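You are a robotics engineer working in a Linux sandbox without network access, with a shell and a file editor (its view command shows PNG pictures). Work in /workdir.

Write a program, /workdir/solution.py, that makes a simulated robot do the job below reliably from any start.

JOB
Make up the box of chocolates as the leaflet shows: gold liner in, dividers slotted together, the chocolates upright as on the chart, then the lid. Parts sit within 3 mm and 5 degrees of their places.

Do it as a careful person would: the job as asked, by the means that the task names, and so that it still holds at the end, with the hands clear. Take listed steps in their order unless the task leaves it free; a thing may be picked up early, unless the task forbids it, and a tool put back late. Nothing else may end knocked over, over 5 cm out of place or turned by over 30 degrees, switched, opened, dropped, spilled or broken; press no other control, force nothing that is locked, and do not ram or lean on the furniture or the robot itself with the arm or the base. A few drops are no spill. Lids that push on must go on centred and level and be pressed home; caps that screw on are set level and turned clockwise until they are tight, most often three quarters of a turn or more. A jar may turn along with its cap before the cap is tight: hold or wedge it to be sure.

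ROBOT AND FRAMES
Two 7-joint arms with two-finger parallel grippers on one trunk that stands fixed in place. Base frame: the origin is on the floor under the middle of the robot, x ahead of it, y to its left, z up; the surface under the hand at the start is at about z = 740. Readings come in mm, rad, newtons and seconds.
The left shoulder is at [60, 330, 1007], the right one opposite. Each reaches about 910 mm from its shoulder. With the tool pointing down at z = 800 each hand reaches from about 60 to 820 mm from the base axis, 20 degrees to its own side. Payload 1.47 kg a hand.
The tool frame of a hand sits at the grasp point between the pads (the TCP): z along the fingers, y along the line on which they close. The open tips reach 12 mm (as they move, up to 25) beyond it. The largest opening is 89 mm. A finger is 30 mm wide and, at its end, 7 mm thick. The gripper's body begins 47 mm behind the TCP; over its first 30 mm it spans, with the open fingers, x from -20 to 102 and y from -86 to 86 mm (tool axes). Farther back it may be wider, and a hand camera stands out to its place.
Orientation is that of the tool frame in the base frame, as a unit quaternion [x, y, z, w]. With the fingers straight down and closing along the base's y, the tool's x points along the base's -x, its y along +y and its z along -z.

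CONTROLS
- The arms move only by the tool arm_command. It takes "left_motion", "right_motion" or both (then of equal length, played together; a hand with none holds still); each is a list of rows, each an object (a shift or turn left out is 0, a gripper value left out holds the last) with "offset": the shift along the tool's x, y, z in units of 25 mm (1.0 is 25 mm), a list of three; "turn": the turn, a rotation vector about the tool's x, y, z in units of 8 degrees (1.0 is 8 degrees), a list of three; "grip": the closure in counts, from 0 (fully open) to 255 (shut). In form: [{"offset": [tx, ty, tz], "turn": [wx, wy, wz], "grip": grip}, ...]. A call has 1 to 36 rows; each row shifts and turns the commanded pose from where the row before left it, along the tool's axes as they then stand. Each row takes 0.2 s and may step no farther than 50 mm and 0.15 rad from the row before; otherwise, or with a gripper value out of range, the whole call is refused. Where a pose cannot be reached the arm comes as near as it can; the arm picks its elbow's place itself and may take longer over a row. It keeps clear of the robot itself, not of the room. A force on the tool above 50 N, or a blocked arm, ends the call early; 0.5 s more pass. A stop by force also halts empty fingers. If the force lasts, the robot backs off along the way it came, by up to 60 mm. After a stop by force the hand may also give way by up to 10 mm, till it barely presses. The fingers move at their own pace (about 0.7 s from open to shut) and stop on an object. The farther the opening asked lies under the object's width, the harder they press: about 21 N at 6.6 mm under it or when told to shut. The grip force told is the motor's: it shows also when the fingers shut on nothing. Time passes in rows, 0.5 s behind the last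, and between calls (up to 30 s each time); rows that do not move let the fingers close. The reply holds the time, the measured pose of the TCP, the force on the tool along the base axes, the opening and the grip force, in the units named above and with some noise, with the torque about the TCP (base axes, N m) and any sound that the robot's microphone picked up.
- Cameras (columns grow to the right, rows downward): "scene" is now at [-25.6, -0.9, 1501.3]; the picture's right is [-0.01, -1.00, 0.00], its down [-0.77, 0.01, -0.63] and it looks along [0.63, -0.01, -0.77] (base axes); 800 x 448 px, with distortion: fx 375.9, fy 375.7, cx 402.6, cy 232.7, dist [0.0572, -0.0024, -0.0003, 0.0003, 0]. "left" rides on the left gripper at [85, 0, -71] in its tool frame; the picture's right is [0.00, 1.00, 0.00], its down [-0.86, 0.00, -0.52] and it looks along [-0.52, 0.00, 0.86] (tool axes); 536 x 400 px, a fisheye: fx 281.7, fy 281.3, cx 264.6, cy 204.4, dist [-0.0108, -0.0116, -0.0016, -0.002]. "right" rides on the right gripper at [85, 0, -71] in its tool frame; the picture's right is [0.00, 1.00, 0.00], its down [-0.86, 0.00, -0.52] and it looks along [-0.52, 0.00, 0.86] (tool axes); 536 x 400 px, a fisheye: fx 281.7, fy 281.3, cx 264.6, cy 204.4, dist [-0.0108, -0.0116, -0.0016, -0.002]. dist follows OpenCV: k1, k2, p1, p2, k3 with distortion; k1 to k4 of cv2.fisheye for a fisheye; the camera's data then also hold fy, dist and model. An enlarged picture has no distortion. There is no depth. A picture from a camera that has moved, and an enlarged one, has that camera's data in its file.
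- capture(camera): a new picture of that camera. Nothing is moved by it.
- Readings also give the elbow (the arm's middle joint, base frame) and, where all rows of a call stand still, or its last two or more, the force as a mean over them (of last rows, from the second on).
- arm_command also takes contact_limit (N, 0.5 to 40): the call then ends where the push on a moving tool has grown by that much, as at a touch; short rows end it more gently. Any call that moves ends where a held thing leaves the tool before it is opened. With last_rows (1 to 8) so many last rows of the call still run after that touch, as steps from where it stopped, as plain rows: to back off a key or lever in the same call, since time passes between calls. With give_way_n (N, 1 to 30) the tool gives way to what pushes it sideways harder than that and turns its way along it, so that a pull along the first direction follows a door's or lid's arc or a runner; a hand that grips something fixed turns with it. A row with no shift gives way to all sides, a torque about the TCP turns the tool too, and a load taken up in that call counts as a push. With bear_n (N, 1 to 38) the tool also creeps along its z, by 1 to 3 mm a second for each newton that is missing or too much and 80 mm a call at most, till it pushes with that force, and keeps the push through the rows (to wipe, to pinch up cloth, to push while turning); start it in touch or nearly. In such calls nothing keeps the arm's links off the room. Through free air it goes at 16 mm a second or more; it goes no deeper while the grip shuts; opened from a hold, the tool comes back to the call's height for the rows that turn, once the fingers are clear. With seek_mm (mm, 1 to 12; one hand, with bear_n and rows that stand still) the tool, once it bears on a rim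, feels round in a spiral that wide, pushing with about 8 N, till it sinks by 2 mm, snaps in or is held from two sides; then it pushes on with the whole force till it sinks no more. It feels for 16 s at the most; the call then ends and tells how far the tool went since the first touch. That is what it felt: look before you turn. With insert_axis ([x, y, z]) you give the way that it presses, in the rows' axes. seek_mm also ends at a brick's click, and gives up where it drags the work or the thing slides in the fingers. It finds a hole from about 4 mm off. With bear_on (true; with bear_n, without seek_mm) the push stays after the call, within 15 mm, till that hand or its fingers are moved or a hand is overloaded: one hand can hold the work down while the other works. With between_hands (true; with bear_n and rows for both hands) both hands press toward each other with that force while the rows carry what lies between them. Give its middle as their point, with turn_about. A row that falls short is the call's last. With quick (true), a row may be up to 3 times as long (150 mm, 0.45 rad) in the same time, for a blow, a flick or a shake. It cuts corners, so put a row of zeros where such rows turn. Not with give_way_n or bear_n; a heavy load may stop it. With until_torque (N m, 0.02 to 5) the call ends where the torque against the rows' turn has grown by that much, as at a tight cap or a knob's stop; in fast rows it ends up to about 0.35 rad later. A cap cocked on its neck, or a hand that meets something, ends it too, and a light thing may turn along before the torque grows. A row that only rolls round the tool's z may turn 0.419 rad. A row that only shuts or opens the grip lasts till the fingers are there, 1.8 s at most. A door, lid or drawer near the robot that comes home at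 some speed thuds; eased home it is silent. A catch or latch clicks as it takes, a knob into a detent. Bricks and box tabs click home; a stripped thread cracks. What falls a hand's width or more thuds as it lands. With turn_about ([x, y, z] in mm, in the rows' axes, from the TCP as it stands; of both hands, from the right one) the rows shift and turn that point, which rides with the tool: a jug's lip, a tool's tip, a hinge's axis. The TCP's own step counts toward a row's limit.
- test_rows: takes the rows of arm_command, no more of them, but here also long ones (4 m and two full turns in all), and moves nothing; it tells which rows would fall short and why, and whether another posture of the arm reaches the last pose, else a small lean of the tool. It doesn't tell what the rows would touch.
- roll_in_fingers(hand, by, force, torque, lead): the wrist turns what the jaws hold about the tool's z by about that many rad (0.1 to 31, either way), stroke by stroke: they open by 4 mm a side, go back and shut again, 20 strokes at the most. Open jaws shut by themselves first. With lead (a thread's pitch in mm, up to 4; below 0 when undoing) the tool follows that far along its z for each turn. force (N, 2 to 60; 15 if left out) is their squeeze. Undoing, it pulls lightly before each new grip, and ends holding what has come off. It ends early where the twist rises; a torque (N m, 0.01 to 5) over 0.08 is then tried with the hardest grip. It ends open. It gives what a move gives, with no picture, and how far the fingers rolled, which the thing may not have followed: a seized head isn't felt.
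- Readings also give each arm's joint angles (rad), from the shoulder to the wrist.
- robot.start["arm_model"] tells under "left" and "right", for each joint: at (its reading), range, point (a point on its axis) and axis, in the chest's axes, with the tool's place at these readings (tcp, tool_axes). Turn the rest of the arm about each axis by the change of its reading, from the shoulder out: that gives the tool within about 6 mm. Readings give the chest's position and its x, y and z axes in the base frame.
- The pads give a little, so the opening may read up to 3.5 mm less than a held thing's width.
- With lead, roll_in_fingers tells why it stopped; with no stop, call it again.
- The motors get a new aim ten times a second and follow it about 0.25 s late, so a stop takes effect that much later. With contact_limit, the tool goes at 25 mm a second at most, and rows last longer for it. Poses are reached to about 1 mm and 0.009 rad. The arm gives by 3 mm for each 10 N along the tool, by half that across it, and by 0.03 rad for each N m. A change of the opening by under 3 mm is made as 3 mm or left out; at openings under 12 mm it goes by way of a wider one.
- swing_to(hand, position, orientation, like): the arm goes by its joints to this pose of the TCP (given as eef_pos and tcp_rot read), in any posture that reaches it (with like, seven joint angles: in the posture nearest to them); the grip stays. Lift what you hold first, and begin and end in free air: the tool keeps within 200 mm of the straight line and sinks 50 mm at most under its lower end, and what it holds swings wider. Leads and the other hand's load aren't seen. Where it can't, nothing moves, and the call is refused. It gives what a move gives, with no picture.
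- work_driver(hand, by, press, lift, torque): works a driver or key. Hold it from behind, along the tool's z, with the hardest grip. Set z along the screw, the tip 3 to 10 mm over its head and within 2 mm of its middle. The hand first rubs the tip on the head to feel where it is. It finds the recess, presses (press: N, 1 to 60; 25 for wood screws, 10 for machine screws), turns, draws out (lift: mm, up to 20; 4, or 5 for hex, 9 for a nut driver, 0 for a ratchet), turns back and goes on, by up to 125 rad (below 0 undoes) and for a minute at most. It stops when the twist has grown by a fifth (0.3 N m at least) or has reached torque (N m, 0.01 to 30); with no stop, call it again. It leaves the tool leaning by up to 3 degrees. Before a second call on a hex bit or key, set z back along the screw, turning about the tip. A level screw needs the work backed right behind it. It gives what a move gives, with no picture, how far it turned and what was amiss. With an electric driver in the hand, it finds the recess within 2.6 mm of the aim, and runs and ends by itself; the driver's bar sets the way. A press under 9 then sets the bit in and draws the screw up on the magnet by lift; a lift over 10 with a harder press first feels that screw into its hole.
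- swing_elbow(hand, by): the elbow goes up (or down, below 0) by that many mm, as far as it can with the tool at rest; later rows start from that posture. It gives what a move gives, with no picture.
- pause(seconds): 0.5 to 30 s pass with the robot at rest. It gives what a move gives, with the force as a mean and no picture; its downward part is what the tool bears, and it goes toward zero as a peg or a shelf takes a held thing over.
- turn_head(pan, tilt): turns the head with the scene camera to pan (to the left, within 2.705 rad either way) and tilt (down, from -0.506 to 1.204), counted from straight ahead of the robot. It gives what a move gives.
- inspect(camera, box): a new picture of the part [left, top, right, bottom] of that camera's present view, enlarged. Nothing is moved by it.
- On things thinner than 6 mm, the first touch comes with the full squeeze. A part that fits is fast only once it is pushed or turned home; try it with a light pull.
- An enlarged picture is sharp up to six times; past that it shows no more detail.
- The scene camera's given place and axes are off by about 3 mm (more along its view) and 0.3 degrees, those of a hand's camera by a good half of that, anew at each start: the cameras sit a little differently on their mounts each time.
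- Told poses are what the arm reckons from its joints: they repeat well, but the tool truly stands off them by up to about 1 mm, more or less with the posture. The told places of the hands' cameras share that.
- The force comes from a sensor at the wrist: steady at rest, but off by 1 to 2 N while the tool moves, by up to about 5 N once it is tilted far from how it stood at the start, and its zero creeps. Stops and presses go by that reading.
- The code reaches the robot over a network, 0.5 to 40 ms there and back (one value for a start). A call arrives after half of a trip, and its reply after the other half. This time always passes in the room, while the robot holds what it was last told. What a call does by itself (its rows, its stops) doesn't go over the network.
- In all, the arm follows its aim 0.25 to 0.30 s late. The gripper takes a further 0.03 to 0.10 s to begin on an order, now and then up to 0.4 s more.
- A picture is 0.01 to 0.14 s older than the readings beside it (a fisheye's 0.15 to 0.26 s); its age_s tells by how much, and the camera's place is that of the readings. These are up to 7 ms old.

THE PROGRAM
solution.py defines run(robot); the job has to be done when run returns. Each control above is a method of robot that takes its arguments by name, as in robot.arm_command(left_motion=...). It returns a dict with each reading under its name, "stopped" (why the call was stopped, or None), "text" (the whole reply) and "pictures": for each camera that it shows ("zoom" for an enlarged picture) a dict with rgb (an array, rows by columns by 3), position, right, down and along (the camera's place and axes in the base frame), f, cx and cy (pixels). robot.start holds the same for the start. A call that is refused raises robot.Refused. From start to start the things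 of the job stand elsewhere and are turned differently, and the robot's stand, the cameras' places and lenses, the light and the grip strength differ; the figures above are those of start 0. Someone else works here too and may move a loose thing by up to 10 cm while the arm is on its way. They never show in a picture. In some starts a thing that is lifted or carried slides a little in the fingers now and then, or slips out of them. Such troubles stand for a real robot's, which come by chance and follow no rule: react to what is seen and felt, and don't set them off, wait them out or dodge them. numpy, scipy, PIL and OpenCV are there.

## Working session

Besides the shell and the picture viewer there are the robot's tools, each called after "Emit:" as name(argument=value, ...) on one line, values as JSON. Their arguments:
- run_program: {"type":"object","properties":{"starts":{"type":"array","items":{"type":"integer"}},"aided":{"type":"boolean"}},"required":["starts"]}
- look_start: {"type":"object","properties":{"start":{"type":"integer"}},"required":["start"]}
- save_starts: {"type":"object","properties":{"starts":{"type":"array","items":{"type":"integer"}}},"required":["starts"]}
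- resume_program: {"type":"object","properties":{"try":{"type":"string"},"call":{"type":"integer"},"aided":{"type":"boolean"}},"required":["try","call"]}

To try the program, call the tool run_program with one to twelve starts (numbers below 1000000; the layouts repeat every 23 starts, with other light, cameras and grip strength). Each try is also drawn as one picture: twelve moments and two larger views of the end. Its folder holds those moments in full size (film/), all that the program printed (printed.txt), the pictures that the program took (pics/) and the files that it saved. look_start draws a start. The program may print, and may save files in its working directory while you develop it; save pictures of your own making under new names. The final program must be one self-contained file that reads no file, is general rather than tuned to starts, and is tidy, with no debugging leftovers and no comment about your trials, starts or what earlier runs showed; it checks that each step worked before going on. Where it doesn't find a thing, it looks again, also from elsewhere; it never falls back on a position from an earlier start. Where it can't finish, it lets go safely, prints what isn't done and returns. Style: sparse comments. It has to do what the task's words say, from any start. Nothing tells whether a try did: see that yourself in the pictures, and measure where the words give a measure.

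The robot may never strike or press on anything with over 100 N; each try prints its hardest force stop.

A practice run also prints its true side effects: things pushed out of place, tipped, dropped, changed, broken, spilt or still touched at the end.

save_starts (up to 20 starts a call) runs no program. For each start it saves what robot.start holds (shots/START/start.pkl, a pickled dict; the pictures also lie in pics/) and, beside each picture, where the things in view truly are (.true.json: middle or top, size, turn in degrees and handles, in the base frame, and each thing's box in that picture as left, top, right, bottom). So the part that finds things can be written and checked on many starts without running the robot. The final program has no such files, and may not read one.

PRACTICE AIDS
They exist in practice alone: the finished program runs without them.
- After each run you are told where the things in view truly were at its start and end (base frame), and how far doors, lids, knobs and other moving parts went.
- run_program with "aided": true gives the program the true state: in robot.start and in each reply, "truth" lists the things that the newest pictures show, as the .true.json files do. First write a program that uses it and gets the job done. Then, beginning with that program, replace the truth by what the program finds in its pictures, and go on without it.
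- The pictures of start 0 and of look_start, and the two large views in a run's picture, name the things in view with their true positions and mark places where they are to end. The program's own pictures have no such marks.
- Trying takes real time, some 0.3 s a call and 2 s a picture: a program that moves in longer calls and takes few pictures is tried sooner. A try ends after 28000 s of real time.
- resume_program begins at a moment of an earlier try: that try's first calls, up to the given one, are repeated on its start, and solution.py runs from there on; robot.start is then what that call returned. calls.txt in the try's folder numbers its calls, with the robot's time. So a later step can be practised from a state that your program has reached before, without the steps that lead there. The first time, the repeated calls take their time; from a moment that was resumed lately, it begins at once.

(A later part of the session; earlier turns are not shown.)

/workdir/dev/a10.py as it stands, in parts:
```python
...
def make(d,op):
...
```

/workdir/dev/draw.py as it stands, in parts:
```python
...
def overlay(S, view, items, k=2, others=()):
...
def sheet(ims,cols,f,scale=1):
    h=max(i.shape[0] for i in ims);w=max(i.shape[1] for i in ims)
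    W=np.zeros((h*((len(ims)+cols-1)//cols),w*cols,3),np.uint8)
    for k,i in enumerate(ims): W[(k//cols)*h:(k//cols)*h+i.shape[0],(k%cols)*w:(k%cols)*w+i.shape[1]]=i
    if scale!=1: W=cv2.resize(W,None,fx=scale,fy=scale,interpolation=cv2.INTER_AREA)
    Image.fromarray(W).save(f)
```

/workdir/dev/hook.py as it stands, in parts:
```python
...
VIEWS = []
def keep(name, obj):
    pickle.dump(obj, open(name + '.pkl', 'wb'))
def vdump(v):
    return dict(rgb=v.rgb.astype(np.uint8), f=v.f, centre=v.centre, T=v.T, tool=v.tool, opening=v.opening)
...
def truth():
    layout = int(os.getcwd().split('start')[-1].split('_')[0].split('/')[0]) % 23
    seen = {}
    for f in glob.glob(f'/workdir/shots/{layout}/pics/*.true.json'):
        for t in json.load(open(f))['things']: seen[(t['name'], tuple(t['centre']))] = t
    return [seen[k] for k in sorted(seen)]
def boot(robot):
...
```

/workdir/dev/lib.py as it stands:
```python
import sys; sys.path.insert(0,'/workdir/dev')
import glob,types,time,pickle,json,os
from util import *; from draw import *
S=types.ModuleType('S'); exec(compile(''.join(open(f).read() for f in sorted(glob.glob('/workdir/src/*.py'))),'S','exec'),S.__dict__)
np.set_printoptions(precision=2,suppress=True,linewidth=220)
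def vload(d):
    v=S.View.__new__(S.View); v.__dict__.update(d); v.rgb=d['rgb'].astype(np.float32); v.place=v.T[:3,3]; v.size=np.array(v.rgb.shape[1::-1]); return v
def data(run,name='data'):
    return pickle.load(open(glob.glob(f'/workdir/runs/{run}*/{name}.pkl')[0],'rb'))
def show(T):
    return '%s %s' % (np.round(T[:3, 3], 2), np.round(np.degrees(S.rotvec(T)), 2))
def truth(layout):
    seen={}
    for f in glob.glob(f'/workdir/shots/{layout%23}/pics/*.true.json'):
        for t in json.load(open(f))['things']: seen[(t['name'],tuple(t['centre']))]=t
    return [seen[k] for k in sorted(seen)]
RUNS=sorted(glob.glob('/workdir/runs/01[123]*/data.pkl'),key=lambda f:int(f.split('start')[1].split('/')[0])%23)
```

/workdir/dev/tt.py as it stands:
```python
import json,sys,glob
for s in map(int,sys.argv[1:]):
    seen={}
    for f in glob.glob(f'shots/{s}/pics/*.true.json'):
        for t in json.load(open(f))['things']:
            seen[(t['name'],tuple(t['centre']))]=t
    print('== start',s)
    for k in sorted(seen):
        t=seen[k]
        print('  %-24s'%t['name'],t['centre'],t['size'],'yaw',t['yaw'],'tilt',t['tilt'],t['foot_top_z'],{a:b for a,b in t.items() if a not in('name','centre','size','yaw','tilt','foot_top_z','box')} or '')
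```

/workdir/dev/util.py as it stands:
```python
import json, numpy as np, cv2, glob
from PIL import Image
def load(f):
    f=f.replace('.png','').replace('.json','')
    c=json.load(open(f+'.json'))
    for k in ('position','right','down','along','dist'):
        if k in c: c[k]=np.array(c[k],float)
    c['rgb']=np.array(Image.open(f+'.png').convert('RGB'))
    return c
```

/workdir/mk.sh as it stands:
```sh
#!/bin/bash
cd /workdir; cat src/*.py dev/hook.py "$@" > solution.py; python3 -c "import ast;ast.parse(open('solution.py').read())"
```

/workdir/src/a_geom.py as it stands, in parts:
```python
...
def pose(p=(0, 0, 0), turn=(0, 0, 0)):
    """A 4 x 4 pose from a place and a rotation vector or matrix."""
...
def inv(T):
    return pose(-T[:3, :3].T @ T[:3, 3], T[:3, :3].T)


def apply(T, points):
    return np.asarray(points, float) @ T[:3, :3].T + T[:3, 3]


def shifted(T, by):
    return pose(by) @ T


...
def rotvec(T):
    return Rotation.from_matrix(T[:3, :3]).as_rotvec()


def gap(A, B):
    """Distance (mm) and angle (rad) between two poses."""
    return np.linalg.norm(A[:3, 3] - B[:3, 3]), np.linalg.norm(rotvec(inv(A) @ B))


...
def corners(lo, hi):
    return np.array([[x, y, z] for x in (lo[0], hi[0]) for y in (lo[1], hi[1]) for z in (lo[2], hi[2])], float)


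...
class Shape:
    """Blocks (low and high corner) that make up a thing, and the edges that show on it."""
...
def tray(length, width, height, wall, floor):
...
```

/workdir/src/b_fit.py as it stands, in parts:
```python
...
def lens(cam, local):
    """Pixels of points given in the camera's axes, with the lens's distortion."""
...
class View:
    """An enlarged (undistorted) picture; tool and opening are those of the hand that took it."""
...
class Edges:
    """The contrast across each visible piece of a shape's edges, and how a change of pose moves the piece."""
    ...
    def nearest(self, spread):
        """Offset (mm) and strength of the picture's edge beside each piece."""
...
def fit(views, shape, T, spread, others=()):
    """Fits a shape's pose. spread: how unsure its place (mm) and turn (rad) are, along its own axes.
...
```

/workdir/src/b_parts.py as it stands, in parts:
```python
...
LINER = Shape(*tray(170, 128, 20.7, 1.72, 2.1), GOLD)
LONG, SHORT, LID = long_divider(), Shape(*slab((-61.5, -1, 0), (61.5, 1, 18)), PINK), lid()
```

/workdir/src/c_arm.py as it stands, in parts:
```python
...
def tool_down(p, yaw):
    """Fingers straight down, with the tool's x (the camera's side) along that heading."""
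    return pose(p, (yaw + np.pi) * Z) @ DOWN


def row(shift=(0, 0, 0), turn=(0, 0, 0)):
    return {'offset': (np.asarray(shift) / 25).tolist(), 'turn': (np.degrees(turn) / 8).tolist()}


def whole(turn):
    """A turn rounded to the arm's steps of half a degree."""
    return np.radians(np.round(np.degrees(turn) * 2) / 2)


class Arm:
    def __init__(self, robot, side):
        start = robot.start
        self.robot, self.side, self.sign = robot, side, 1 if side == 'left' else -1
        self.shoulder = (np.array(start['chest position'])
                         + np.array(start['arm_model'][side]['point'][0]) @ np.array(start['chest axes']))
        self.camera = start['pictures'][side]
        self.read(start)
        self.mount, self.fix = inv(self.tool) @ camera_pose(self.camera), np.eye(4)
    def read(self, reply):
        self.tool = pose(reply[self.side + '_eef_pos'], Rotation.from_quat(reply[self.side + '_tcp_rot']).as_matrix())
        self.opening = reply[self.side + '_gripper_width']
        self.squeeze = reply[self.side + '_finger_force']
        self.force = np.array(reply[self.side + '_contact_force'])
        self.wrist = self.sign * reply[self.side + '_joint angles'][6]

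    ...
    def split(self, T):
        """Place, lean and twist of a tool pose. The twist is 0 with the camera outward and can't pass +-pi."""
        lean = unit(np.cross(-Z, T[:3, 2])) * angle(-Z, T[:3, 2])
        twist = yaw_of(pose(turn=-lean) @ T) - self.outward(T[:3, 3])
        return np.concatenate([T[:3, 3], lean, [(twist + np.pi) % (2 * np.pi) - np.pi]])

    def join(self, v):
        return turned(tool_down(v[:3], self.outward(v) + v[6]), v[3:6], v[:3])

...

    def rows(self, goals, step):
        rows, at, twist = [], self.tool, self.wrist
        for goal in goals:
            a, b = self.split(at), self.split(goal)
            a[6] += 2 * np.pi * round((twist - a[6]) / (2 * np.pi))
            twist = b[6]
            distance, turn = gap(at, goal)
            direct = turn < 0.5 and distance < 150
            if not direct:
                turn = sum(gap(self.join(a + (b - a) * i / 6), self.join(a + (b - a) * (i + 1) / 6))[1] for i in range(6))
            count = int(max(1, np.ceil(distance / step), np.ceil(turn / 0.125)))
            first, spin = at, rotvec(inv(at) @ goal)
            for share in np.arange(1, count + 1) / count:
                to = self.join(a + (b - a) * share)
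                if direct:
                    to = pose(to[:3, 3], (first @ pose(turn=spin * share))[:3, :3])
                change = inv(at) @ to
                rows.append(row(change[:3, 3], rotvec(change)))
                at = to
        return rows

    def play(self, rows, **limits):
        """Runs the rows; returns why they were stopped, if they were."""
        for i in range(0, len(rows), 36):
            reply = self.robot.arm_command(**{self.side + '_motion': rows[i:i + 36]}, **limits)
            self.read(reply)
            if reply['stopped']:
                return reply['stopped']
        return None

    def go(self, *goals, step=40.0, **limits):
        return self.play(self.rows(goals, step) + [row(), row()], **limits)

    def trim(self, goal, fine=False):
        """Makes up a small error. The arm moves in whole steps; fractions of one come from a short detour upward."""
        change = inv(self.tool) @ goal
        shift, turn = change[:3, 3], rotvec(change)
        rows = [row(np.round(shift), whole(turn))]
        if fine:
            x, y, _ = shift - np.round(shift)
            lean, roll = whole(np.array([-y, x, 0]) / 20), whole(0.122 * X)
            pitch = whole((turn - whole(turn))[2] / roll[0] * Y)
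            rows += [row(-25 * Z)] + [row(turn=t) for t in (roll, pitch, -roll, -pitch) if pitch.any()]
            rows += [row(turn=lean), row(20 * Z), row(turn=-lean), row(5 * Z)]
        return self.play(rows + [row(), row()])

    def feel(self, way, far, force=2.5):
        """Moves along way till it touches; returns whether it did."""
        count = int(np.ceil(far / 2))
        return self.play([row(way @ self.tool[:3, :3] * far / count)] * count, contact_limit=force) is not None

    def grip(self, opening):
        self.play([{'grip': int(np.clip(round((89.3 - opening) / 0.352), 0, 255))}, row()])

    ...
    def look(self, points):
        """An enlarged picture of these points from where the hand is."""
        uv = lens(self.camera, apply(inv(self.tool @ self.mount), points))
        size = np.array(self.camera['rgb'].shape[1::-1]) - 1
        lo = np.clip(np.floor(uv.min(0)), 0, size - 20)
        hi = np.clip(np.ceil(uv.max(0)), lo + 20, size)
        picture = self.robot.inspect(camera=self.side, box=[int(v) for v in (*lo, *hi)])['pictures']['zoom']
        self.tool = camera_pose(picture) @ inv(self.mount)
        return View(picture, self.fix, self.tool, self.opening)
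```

```bash
cd /workdir/dev && cut -c1-330 ../runs/018_start7/log.txt | head -16; cat > a21.py <<'E'
from lib import *
z=data('018','z'); cam=z[0][1]
sift=cv2.SIFT_create(contrastThreshold=.02)
def feats(im,k=2):
    kp,d=sift.detectAndCompute(cv2.resize(cv2.cvtColor(im,cv2.COLOR_RGB2GRAY),None,fx=k,fy=k,interpolation=cv2.INTER_CUBIC),None); return (np.array([p.pt for p in kp])+.5-.25)/k-.5,d
for box,p in z[1:]:
    v=S.View(p); h,w=p['rgb'].shape[:2]
    uv=np.stack(np.meshgrid(np.arange(w),np.arange(h)),-1).astype(float)
    d=np.concatenate([(uv-v.centre)/v.f,np.ones((h,w,1))],-1)
    ref=cv2.remap(cam['rgb'],S.lens(cam,d).astype(np.float32),None,cv2.INTER_CUBIC)
    a,da=feats(ref);b,db=feats(p['rgb'])
    m=[x for x,y in cv2.BFMatcher().knnMatch(da,db,k=2) if x.distance<.75*y.distance]
    A=np.array([a[x.queryIdx] for x in m])-v.centre;B=np.array([b[x.trainIdx] for x in m])-v.centre
    M,inl=cv2.estimateAffine2D(A,B,ransacReprojThreshold=2); inl=inl.ravel()>0
    print(box,v.f,inl.sum(),len(m),np.round(M,4).ravel().tolist(),np.std(B[inl]-A[inl]@M[:,:2].T-M[:,2],0))
E
python3 a21.py
```

```text
[0, 0, 535, 399] (536, 536, 3) {'position': array([799.6, -99.8, 924.5]), 'right': array([ 0., -1.,  0.]), 'down': array([-0.97, -0.  ,  0.24]), 'along': array([-0.24, -0.  , -0.97]), 'f': 125.0, 'cx': 267.8, 'cy': 267.8, 'age_s': 0.228}
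[0, 0, 535, 300] (536, 536, 3) {'position': array([799.6, -99.8, 924.5]), 'right': array([ 0., -1.,  0.]), 'down': array([-0.97, -0.  ,  0.24]), 'along': array([-0.24, -0.  , -0.97]), 'f': 125.0, 'cx': 267.8, 'cy': 267.8, 'age_s': 0.225}
[40, 0, 490, 300] (536, 536, 3) {'position': array([799.6, -99.8, 924.5]), 'right': array([ 0., -1.,  0.]), 'down': array([-0.97, -0.  ,  0.24]), 'along': array([-0.24, -0.  , -0.97]), 'f': 125.0, 'cx': 267.8, 'cy': 267.8, 'age_s': 0.221}
[100, 0, 430, 300] (536, 536, 3) {'position': array([799.6, -99.8, 924.5]), 'right': array([ 0., -1.,  0.]), 'down': array([-0.97, -0.  ,  0.24]), 'along': array([-0.24, -0.  , -0.97]), 'f': 302.6, 'cx': 266.8, 'cy': 372.4, 'age_s': 0.218}
[130, 20, 400, 280] (536, 536, 3) {'position': array([799.6, -99.8, 924.5]), 'right': array([ 0., -1.,  0.]), 'down': array([-0.97, -0.  ,  0.24]), 'along': array([-0.24, -0.  , -0.97]), 'f': 420.9, 'cx': 266.8, 'cy': 387.8, 'age_s': 0.215}
[170, 50, 360, 240] (536, 536, 3) {'position': array([799.6, -99.8, 924.5]), 'right': array([ 0., -1.,  0.]), 'down': array([-0.97, -0.  ,  0.24]), 'along': array([-0.24, -0.  , -0.97]), 'f': 675.3, 'cx': 266.7, 'cy': 441.1, 'age_s': 0.212}
[100, 0, 430, 150] (536, 536, 3) {'position': array([799.6, -99.8, 924.5]), 'right': array([ 0., -1.,  0.]), 'down': array([-0.97, -0.  ,  0.24]), 'along': array([-0.24, -0.  , -0.97]), 'f': 302.6, 'cx': 266.8, 'cy': 463.9, 'age_s': 0.209}
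[0, 0, 265, 300] (536, 536, 3) {'position': array([799.6, -99.8, 924.5]), 'right': array([ 0., -1.,  0.]), 'down': array([-0.97, -0.  ,  0.24]), 'along': array([-0.24, -0.  , -0.97]), 'f': 197.9, 'cx': 424.1, 'cy': 424.1, 'age_s': 0.205}
[265, 0, 535, 260] (536, 536, 3) {'position': array([799.6, -99.8, 924.5]), 'right': array([ 0., -1.,  0.]), 'down': array([-0.97, -0.  ,  0.24]), 'along': array([-0.24, -0.  , -0.97]), 'f': 217.6, 'cx': 69.2, 'cy': 466.4, 'age_s': 0.202}
[0, 50, 150, 250] (536, 536, 3) {'position': array([799.6, -99.8, 924.5]), 'right': array([ 0., -1.,  0.]), 'down': array([-0.97, -0.  ,  0.24]), 'along': array([-0.24, -0.  , -0.97]), 'f': 223.7, 'cx': 479.5, 'cy': 479.5, 'age_s': 0.209}
[60, 60, 470, 399] (536, 536, 3) {'position': array([799.6, -99.8, 924.5]), 'right': array([ 0., -1.,  0.]), 'down': array([-0.97, -0.  ,  0.24]), 'along': array([-0.24, -0.  , -0.97]), 'f': 219.7, 'cx': 266.8, 'cy': 221.4, 'age_s': 0.206}
[200, 0, 330, 399] (536, 536, 3) {'position': array([799.6, -99.8, 924.5]), 'right': array([ 0., -1.,  0.]), 'down': array([-0.97, -0.  ,  0.24]), 'along': array([-0.24, -0.  , -0.97]), 'f': 300.0, 'cx': 267.2, 'cy': 277.8, 'age_s': 0.203}
1.06 times; it has an f, cx and cy of its own
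[0, 0, 535, 399] 125.0 370 511 [0.9997, 0.0004, -0.0356, 0.0003, 0.9996, 0.0281] [0.33 0.37]
[0, 0, 535, 300] 125.0 340 458 [0.9997, 0.0012, 0.0152, 0.0, 0.9995, 0.0156] [0.37 0.32]
[40, 0, 490, 300] 125.0 395 517 [0.9996, 0.0005, -0.013, 0.0004, 0.9995, 0.009] [0.38 0.3 ]
[100, 0, 430, 300] 302.6 227 325 [1.0003, -0.0002, 0.4822, 0.0006, 1.001, 0.5597] [0.5  0.39]
[130, 20, 400, 280] 420.9 122 167 [0.9982, 0.0001, 0.5708, 0.001, 1.0004, 0.6951] [0.53 0.55]
[170, 50, 360, 240] 675.3 55 87 [0.9981, 0.0002, 1.1872, 0.0002, 1.0006, 1.0314] [0.57 0.74]
[100, 0, 430, 150] 302.6 220 282 [0.9998, 0.0005, 0.4908, -0.0, 1.0004, 0.3585] [0.51 0.43]
[0, 0, 265, 300] 197.9 343 435 [0.9993, -0.0007, 0.1479, -0.0003, 0.9995, 0.0726] [0.38 0.41]
[265, 0, 535, 260] 217.6 178 230 [1.0025, -0.0015, 0.2188, -0.0003, 1.0016, 0.2609] [0.49 0.32]
[0, 50, 150, 250] 223.7 289 374 [0.9996, -0.0001, 0.304, 0.0003, 1.0003, 0.2839] [0.43 0.37]
[60, 60, 470, 399] 219.7 425 522 [1.0001, -0.0007, 0.2197, -0.0001, 1.0005, 0.154] [0.46 0.38]
[200, 0, 330, 399] 300.0 236 353 [1.0012, -0.001, 0.5376, -0.0014, 1.001, 0.1905] [0.5  0.53]
```

```bash
cd /workdir/dev
cat > a22.py <<'E'
from lib import *
def stretchfit(v,make,d0,T,colour,free=(0,1)):
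    d=np.array(d0,float)
    for it in range(6):
        sh=S.Shape(*make(d),colour)
        T,q=S.fit([v],sh,T,[2,2,2,.02,.02,.02] if it==0 else [1,1,1,.01,.01,.01])
        e=S.Edges(v,sh,T,(),3.5,False); off,w=e.nearest(1.5 if it<3 else .5)
        J=np.zeros((e.count,len(free)+6)); J[:,len(free):]=e.jacobian; E0=np.array(make(d)[1],float)
        for k,f in enumerate(free):
            d2=d.copy(); d2[f]+=.01; dE=(np.array(make(d2)[1],float)-E0).mean(1)/.01
            J[:,k]=(dE[e.line]*e.jacobian[:,:3]).sum(1)
        x=np.zeros(J.shape[1])
        for _ in range(8):
            W=w/(1+((off-J@x)/.5)**2)**2; x=np.linalg.solve((J.T*W)@J+1e-3*np.eye(len(x)),J.T@(W*off))
        d[list(free)]+=x[:len(free)]; T=T@S.pose(x[-6:-3],x[-3:])
    return d,T,q,sh
if __name__=='__main__':
    ims=[]
    for dd,T in data('015','views')[2:]:
        v=vload(dd); d,T,q,sh=stretchfit(v,lambda d:S.tray(*d),[178,135.8,13.8,2.76,3.6],T,S.RED,(1,)); print(d,show(T),q); ims.append(overlay(S,v,[(sh,T)],2))
    sheet(ims,3,'m1.png',.66)
E
python3 a22.py
```

```text
[178.   135.81  13.8    2.76   3.6 ] [633.15 -19.73 748.98] [ -0.07   0.25 -90.07] 1.0
[178.   130.01  13.8    2.76   3.6 ] [627.37 -20.   778.28] [ -1.76   2.23 -89.93] 0.9550561797752809
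[178.   135.74  13.8    2.76   3.6 ] [ 423.52 -150.63  740.78] [  0.16   0.01 -90.22] 0.9290780141843972
```

View /workdir/dev/m1.png

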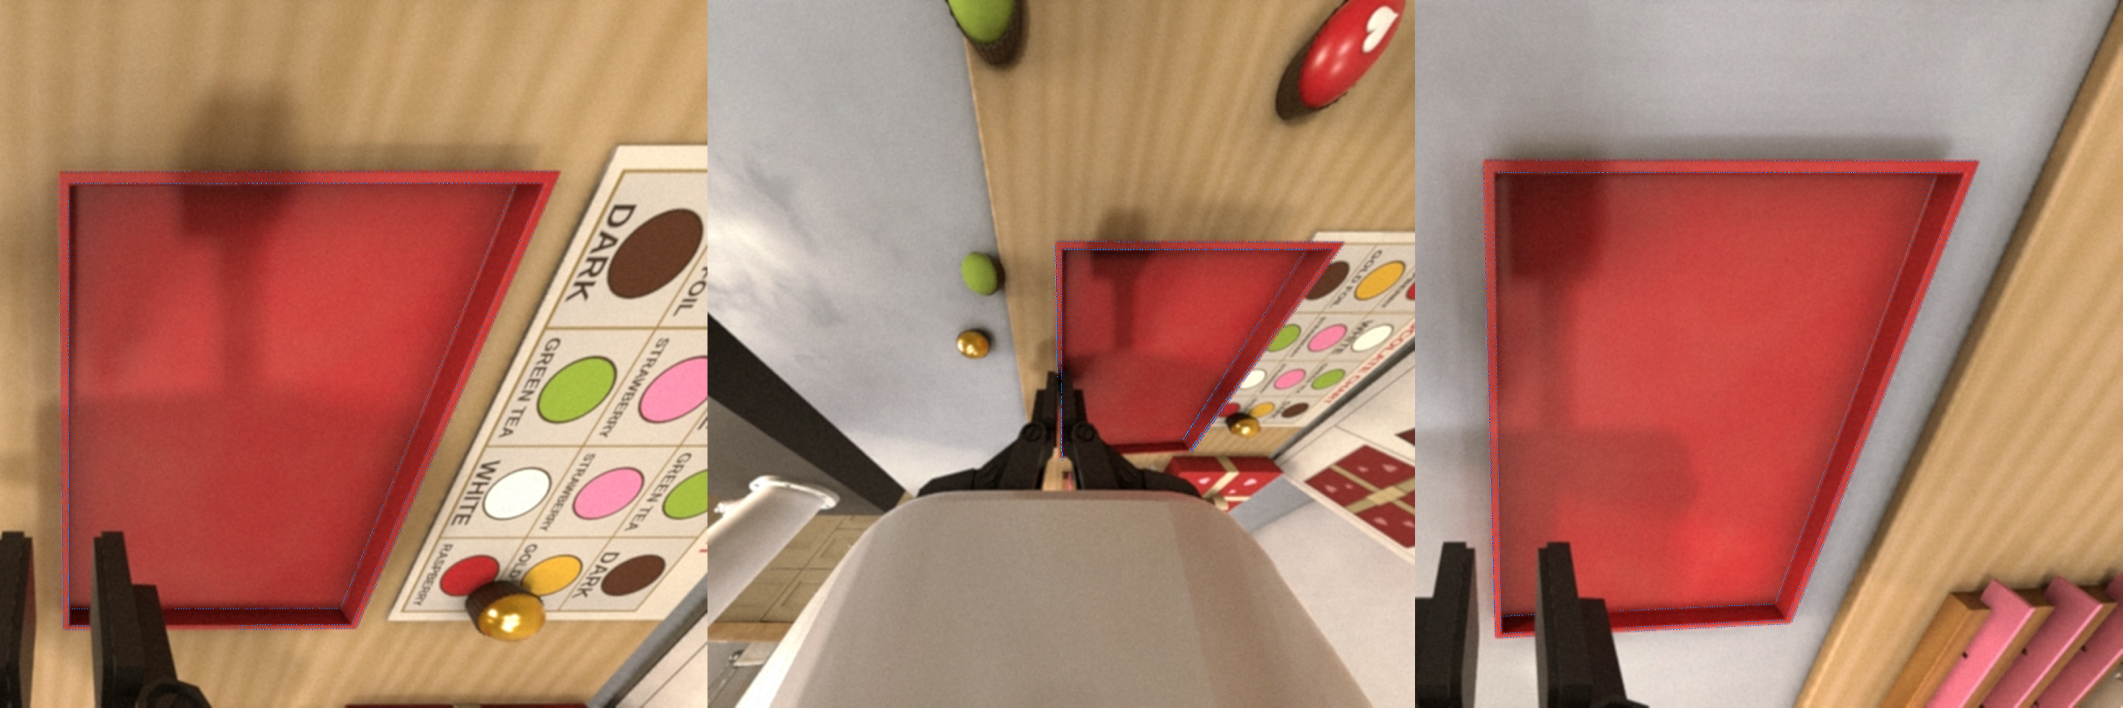

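```bash
cd /workdir && python3 - <<'E'
p='/workdir/src/c_arm.py'; s=open(p).read()
a=s.index('    def trim(self'); b=s.index('    def feel')
s=s[:a]+'''    def trim(self, goal, near=0.6, level=0.007, tries=12):
        """Makes up a small error. A move ends up to half a step (1 mm, half a degree) off along each
        axis, by chance; so the axes that are still off are moved aside and back till they come right."""
        limits = np.broadcast_to(near, 3).tolist() + np.broadcast_to(level, 3).tolist()
        for count in range(tries):
            miss = np.concatenate([goal[:3, 3] - self.tool[:3, 3], rotvec(goal @ inv(self.tool))])
            off = abs(miss) > limits
            if not off.any():
                return True
            aside = off * np.array([1.7, 1.7, 1.7, 0.014, 0.014, 0.014]) * (abs(miss) < 2 * np.array([1, 1, 1, 0.009, 0.009, 0.009]))
            steps = np.array([aside, off * miss * (0.5 if count else 1) - aside]).reshape(2, 2, 3) @ self.tool[:3, :3]
            if self.play([row(*steps[0]), row(), row(*steps[1]), row()]):
                break
        return False

'''+s[b:]
a=s.index('def whole'); b=s.index('class Arm')
s=s[:a]+s[b:]
s=s.replace('''        size = np.array(self.camera['rgb'].shape[1::-1]) - 1
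        lo = np.clip(np.floor(uv.min(0)), 0, size - 20)
        hi = np.clip(np.ceil(uv.max(0)), lo + 20, size)
''','''        centre = np.array([self.camera['cx'], self.camera['cy']])
        first, last = np.maximum(centre - [170, 190], 0), centre + [170, 110]
        lo = np.clip(np.floor(uv.min(0)), first, last - 20)
        hi = np.clip(np.ceil(uv.max(0)), lo + 20, last)
''')
open(p,'w').write(s)
E
cat > dev/e12.py <<'E'
def locate(a, shape, T, spread=(6, 6, 3, .02, .02, .04), others=(), tag=''):
    v = a.look(apply(T, corners(shape.lo - 8, shape.hi + 8)))
    T, q = fit([v], shape, T, spread, others)
    VIEWS.append((tag, vdump(v), T)); print('  fit', tag, show(T), round(q, 2), 'w', a.opening, a.squeeze)
    return T
def st(a, tag): print(tag, np.round(a.tool[:3, 3], 1), 'w', a.opening, a.squeeze, 'F', a.force, (a.reply['stopped'] or '')[:60])
def test(a, name, shape, P, G, wide, grips):
    a.grip(wide); a.go(shifted(P @ G, 70 * Z))
    P = locate(a, shape, P, (8, 8, 3, .01, .01, .04), tag=name + ' high')
    a.go(shifted(P @ G, 15 * Z)); print(a.trim(shifted(P @ G, 15 * Z))); a.feel(-Z, 15); st(a, 'at')
    fine = (2, 2, 2, .03, .03, .02)
    P = locate(a, shape, P, fine, tag=name + ' open')
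    for w in grips:
        a.grip(w); locate(a, shape, P, fine, tag=name + ' shut')
    T = a.tool
    a.go(shifted(T, 25 * Z), step=10); locate(a, shape, shifted(P, 25 * Z), fine, tag=name + ' lifted')
    a.robot.pause(seconds=20); locate(a, shape, shifted(P, 25 * Z), fine, tag=name + ' later')
    a.go(shifted(T, 10 * Z)); a.feel(-Z, 12); st(a, 'set'); a.grip(wide); locate(a, shape, P, fine, tag=name + ' freed')
    a.go(shifted(a.tool, 70 * Z))
def run(robot):
    arms = boot(robot)
    tr = truth()
    t = [t for t in tr if t['name'] == 'gold liner'][0]
    P = pose(np.array(t['centre']) - 10.5 * Z, np.radians(t['yaw']) * Z)
    test(arms['left'], 'liner', LINER, P, tool_down([0, -63.1, 20.7 - 8 + 24.7], 0), 14, [0])
    a = arms['right']
    t = [t for t in tr if t['name'] == 'long divider'][-1]['centre']
    L = pose([t[0] + 92, t[1] + 10, 748], np.pi / 2 * Z)
    test(a, 'lid across', LID, L, tool_down([0, 0, 25 + 25], 0), 34, [18, 16, 14, 0])
    test(a, 'lid along', LID, L, tool_down([0, 0, 25 + 22], -np.pi / 2), 76, [62, 59, 56, 53])
    keep('views', VIEWS)
E
./mk.sh dev/e12.py; python3 dev/tt.py 12 | grep -v choc | head -5
```

```text
== start 12
  gold liner               [737.0, 230.0, 758.0] [170.0, 128.0, 21.0] yaw -90.0 tilt 0 [748.0, 769.0] 
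  long divider             [620.0, -280.0, 762.0] [165.0, 2.0, 18.0] yaw -90.0 tilt 0 [753.0, 771.0] 
  long divider             [650.0, -280.0, 762.0] [165.0, 2.0, 18.0] yaw -90.0 tilt 0 [753.0, 771.0] 
  red box bottom           [438.0, -38.0, 752.0] [178.0, 136.0, 13.0] yaw -86.0 tilt 4 [740.0, 764.0] 
```

Emit:
run_program(starts=[12])

```text
start 12: the program crashed; ended at 23 s after 14 calls; force stops 0; side effects: none; picture: runs/019_start12/film.png
truly, at the start (base frame, mm): red box bottom middle [438.0, -38.0, 752.0], turned -86.0 degrees; gold liner middle [737.0, 230.0, 758.0], turned -90.0 degrees; long divider middle [620.0, -280.0, 762.0], turned -90.0 degrees; long divider middle [650.0, -280.0, 762.0], turned -90.0 degrees; short divider middle [530.0, -280.0, 762.0], turned -90.0 degrees; short divider middle [560.0, -280.0, 762.0], turned -90.0 degrees; short divider middle [590.0, -280.0, 762.0], turned -90.0 degrees; raspberry chocolate middle [613.0, 205.0, 758.0], turned 133.0 degrees; white chocolate middle [363.0, 230.0, 750.0], turned -30.0 degrees; green tea chocolate middle [570.0, 46.0, 758.0], turned -106.0 degrees; dark chocolate middle [560.0, 375.0, 758.0], turned -90.0 degrees; gold foil chocolate middle [476.0, 86.0, 758.0], turned 36.0 degrees; strawberry chocolate middle [537.0, 242.0, 758.0], turned 118.0 degrees; strawberry chocolate middle [450.0, 239.0, 750.0], turned 178.0 degrees; gold foil chocolate middle [761.0, 70.0, 760.0], turned 156.0 degrees; dark chocolate middle [649.0, 380.0, 758.0], turned 83.0 degrees
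truly, at the end (base frame, mm): red box bottom middle [438.0, -38.0, 752.0], turned -86.0 degrees; gold liner middle [737.0, 230.0, 758.0], turned -90.0 degrees; long divider middle [620.0, -280.0, 762.0], turned -90.0 degrees; long divider middle [650.0, -280.0, 762.0], turned -90.0 degrees; short divider middle [530.0, -280.0, 762.0], turned -90.0 degrees; short divider middle [560.0, -280.0, 762.0], turned -90.0 degrees; short divider middle [590.0, -280.0, 762.0], turned -90.0 degrees; raspberry chocolate middle [613.0, 205.0, 758.0], turned 133.0 degrees; white chocolate middle [363.0, 230.0, 750.0], turned -30.0 degrees; green tea chocolate middle [570.0, 46.0, 758.0], turned -106.0 degrees; dark chocolate middle [560.0, 375.0, 758.0], turned -90.0 degrees; gold foil chocolate middle [476.0, 86.0, 758.0], turned 36.0 degrees; strawberry chocolate middle [537.0, 242.0, 758.0], turned 118.0 degrees; strawberry chocolate middle [450.0, 239.0, 750.0], turned 178.0 degrees; gold foil chocolate middle [761.0, 70.0, 760.0], turned 156.0 degrees; dark chocolate middle [649.0, 380.0, 758.0], turned 83.0 degrees
Traceback (most recent call last):
  File "solution.py", line 705, in run
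    test(arms['left'], 'liner', LINER, P, tool_down([0, -63.1, 20.7 - 8 + 24.7], 0), 14, [0])
    ~~~~^^^^^^^^^^^^^^^^^^^^^^^^^^^^^^^^^^^^^^^^^^^^^^^^^^^^^^^^^^^^^^^^^^^^^^^^^^^^^^^^^^^^^
  File "solution.py", line 688, in test
    a.grip(wide); a.go(shifted(P @ G, 70 * Z))
                  ~~~~^^^^^^^^^^^^^^^^^^^^^^^^
  File "solution.py", line 596, in go
    return self.play(self.rows(goals, step) + [row(), row()], **limits)
           ~~~~~~~~~^^^^^^^^^^^^^^^^^^^^^^^^^^^^^^^^^^^^^^^^^^^^^^^^^^^
  File "solution.py", line 589, in play
    reply = self.robot.arm_command(**{self.side + '_motion': rows[i:i + 36]}, **limits)
Refused: row 1 steps farther than a row can; nothing moved
```

```bash
cd /workdir && tail -n +7 runs/019_start12/log.txt
```

```text
(no output)
```

```bash
cd /workdir && python3 - <<'E'
p='/workdir/src/c_arm.py'; s=open(p).read()
a=s.index('    def rows(self'); b=s.index('    def play')
s=s[:a]+'''    def path(self, start, goal, twist, step):
        """Poses from start to goal, a row apart, that keep the wrist within its range."""
        a, b = self.split(start), self.split(goal)
        a[6] += 2 * np.pi * round((twist - a[6]) / (2 * np.pi))
        distance, turn = gap(start, goal)
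        spin = rotvec(inv(start) @ goal)

        def at(share):
            T = self.join(a + (b - a) * share)
            return pose(T[:3, 3], (start @ pose(turn=spin * share))[:3, :3]) if turn < 0.5 and distance < 150 else T

        shares = np.linspace(0, 1, 21)
        poses = [at(share) for share in shares]
        rows = np.cumsum([0] + [max(np.divide(gap(A, B), (step, 0.125))) + 1e-6 for A, B in zip(poses, poses[1:])])
        return [at(share) for share in np.interp(np.linspace(0, rows[-1], int(rows[-1]) + 2)[1:], rows, shares)]

    def rows(self, goals, step):
        poses, twist = [self.tool], self.wrist
        for goal in goals:
            poses += self.path(poses[-1], goal, twist, step)
            twist = self.split(goal)[6]
        changes = [inv(A) @ B for A, B in zip(poses, poses[1:])]
        return [row(change[:3, 3], rotvec(change)) for change in changes]

'''+s[b:]
open(p,'w').write(s)
E
./mk.sh dev/e12.py
```

```text
(no output)
```

Emit:
run_program(starts=[12])

```text
start 12: the program ran to its end; ended at 149 s after 80 calls; force stops 0; side effects: none; picture: runs/020_start12/film.png
truly, at the start (base frame, mm): red box bottom middle [438.0, -38.0, 752.0], turned -86.0 degrees; gold liner middle [737.0, 230.0, 758.0], turned -90.0 degrees; long divider middle [620.0, -280.0, 762.0], turned -90.0 degrees; long divider middle [650.0, -280.0, 762.0], turned -90.0 degrees; short divider middle [530.0, -280.0, 762.0], turned -90.0 degrees; short divider middle [560.0, -280.0, 762.0], turned -90.0 degrees; short divider middle [590.0, -280.0, 762.0], turned -90.0 degrees; raspberry chocolate middle [613.0, 205.0, 758.0], turned 133.0 degrees; white chocolate middle [363.0, 230.0, 750.0], turned -30.0 degrees; green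 tea chocolate middle [570.0, 46.0, 758.0], turned -106.0 degrees; dark chocolate middle [560.0, 375.0, 758.0], turned -90.0 degrees; gold foil chocolate middle [476.0, 86.0, 758.0], turned 36.0 degrees; strawberry chocolate middle [537.0, 242.0, 758.0], turned 118.0 degrees; strawberry chocolate middle [450.0, 239.0, 750.0], turned 178.0 degrees; gold foil chocolate middle [761.0, 70.0, 760.0], turned 156.0 degrees; dark chocolate middle [649.0, 380.0, 758.0], turned 83.0 degrees
truly, at the end (base frame, mm): red box bottom middle [438.0, -38.0, 752.0], turned -86.0 degrees; gold liner middle [737.0, 230.0, 758.0], turned -90.0 degrees; long divider middle [620.0, -280.0, 762.0], turned -90.0 degrees; long divider middle [650.0, -280.0, 762.0], turned -90.0 degrees; short divider middle [530.0, -280.0, 762.0], turned -90.0 degrees; short divider middle [560.0, -280.0, 762.0], turned -90.0 degrees; short divider middle [590.0, -280.0, 762.0], turned -90.0 degrees; raspberry chocolate middle [613.0, 205.0, 758.0], turned 133.0 degrees; white chocolate middle [363.0, 230.0, 750.0], turned -30.0 degrees; green tea chocolate middle [570.0, 46.0, 758.0], turned -106.0 degrees; dark chocolate middle [560.0, 375.0, 758.0], turned -90.0 degrees; gold foil chocolate middle [476.0, 86.0, 758.0], turned 36.0 degrees; strawberry chocolate middle [537.0, 242.0, 758.0], turned 118.0 degrees; strawberry chocolate middle [450.0, 239.0, 750.0], turned 178.0 degrees; gold foil chocolate middle [761.0, 70.0, 760.0], turned 156.0 degrees; dark chocolate middle [649.0, 380.0, 758.0], turned 83.0 degrees
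```

```bash
cd /workdir && tail -n +7 runs/020_start12/log.txt
```

```text
  fit liner high [737.15 230.09 748.99] [  0.21   0.01 -89.89] 0.99 w 14.8 0.1
True
at [673.9 230.  785.9] w 14.8 0.0 F [ 0.2 -0.1  0.1] 
  fit liner open [736.96 229.92 747.02] [  0.48  -0.66 -90.  ] 0.96 w 14.8 0.0
  fit liner shut [737.07 229.92 747.16] [  0.97  -0.96 -90.11] 0.93 w 2.0 23.9
  fit liner lifted [736.81 229.82 772.13] [  0.49  -0.49 -90.12] 0.98 w 2.0 23.9
  fit liner later [736.52 229.9  771.07] [  0.25  -0.16 -90.11] 0.98 w 2.0 23.9
set [674.1 230.  786.4] w 2.0 24.3 F [0.3 0.1 0.3] stopped in row 6 (left hand): the force on the tool changed 
  fit liner freed [737.66 230.14 746.96] [  1.93   0.06 -90.26] 0.89 w 13.9 0.1
  fit lid across high [ 742.52 -271.57  746.34] [ 0.02 -0.07 90.06] 0.93 w 33.6 0.0
True
at [ 743.  -271.9  796. ] w 33.6 0.1 F [-0.1 -0.3 -0.1] 
  fit lid across open [ 742.7  -271.24  746.94] [ 0.14  0.11 90.04] 0.84 w 33.6 0.1
  fit lid across shut [ 742.37 -271.34  747.06] [ 0.13  0.24 90.1 ] 0.85 w 17.7 0.3
  fit lid across shut [ 742.26 -271.44  747.38] [-0.44  0.06 90.14] 0.88 w 17.7 0.3
  fit lid across shut [ 742.27 -271.35  747.09] [-0.05  0.17 90.29] 0.95 w 17.7 12.9
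  fit lid across shut [ 742.36 -271.39  747.68] [-0.52  0.19 90.35] 0.92 w 17.7 27.8
  fit lid across lifted [ 740.   -273.34  775.34] [ 2.41  2.41 90.23] 0.48 w 0.0 22.6
  fit lid across later [ 739.8  -273.42  775.33] [ 2.95  3.18 90.28] 0.45 w 0.0 22.6
set [ 744.1 -271.9  810.1] w 0.0 21.7 F [-0.5 -0.4  0.8] stopped in row 2 (right hand): the force on the tool changed
  fit lid across freed [ 743.35 -272.39  747.13] [ 0.03  0.28 90.14] 0.94 w 33.9 0.1
  fit lid along high [ 741.65 -269.56  745.93] [-0.13 -0.06 90.23] 0.96 w 76.0 0.1
True
at [ 740.8 -269.3  792.2] w 76.0 0.1 F [ 0.  -0.3 -0.4] 
  fit lid along open [ 741.71 -270.03  747.22] [-0.48 -0.57 90.26] 0.95 w 76.0 0.1
  fit lid along shut [ 741.62 -270.32  747.3 ] [-0.5  -0.66 90.23] 0.93 w 62.1 0.0
  fit lid along shut [ 741.94 -269.31  747.48] [-0.34 -0.58 90.17] 0.93 w 59.2 0.1
  fit lid along shut [ 741.83 -269.02  747.42] [-0.67 -0.37 90.23] 0.89 w 57.1 6.4
  fit lid along shut [ 738.52 -268.62  744.58] [ 0.32  0.33 90.29] 0.67 w 56.8 14.8
  fit lid along lifted [ 742.24 -268.82  771.96] [-0.47 -0.66 90.21] 0.87 w 56.8 14.4
  fit lid along later [ 742.21 -268.87  771.88] [-0.44 -0.56 90.21] 0.85 w 56.8 14.4
set [ 741.1 -269.9  792.7] w 56.8 14.8 F [-1. -1.  1.] stopped in row 6 (right hand): the force on the tool changed
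  fit lid along freed [ 741.76 -269.52  747.39] [-0.47 -0.55 90.21] 0.94 w 75.1 0.0
```

```bash
cd /workdir/dev && cat > a23.py <<'E'
from lib import *
vs=data(sys.argv[1],'views'); ims=[]
for i in map(int,sys.argv[2:]):
    tag,d,T=vs[i]; v=vload(d); sh={'lin':S.LINER,'lid':S.LID,'box':S.BOX,'lon':S.LONG,'sho':S.SHORT}[tag[:3]]
    print(i,tag,v.f); ims.append(overlay(S,v,[(sh,T)],2))
sheet(ims,2,'m1.png')
E
python3 a23.py 020 1 5 7 19
```

```text
1 liner open 382.4
5 liner freed 386.6
7 lid across open 327.9
19 lid along shut 358.1
```

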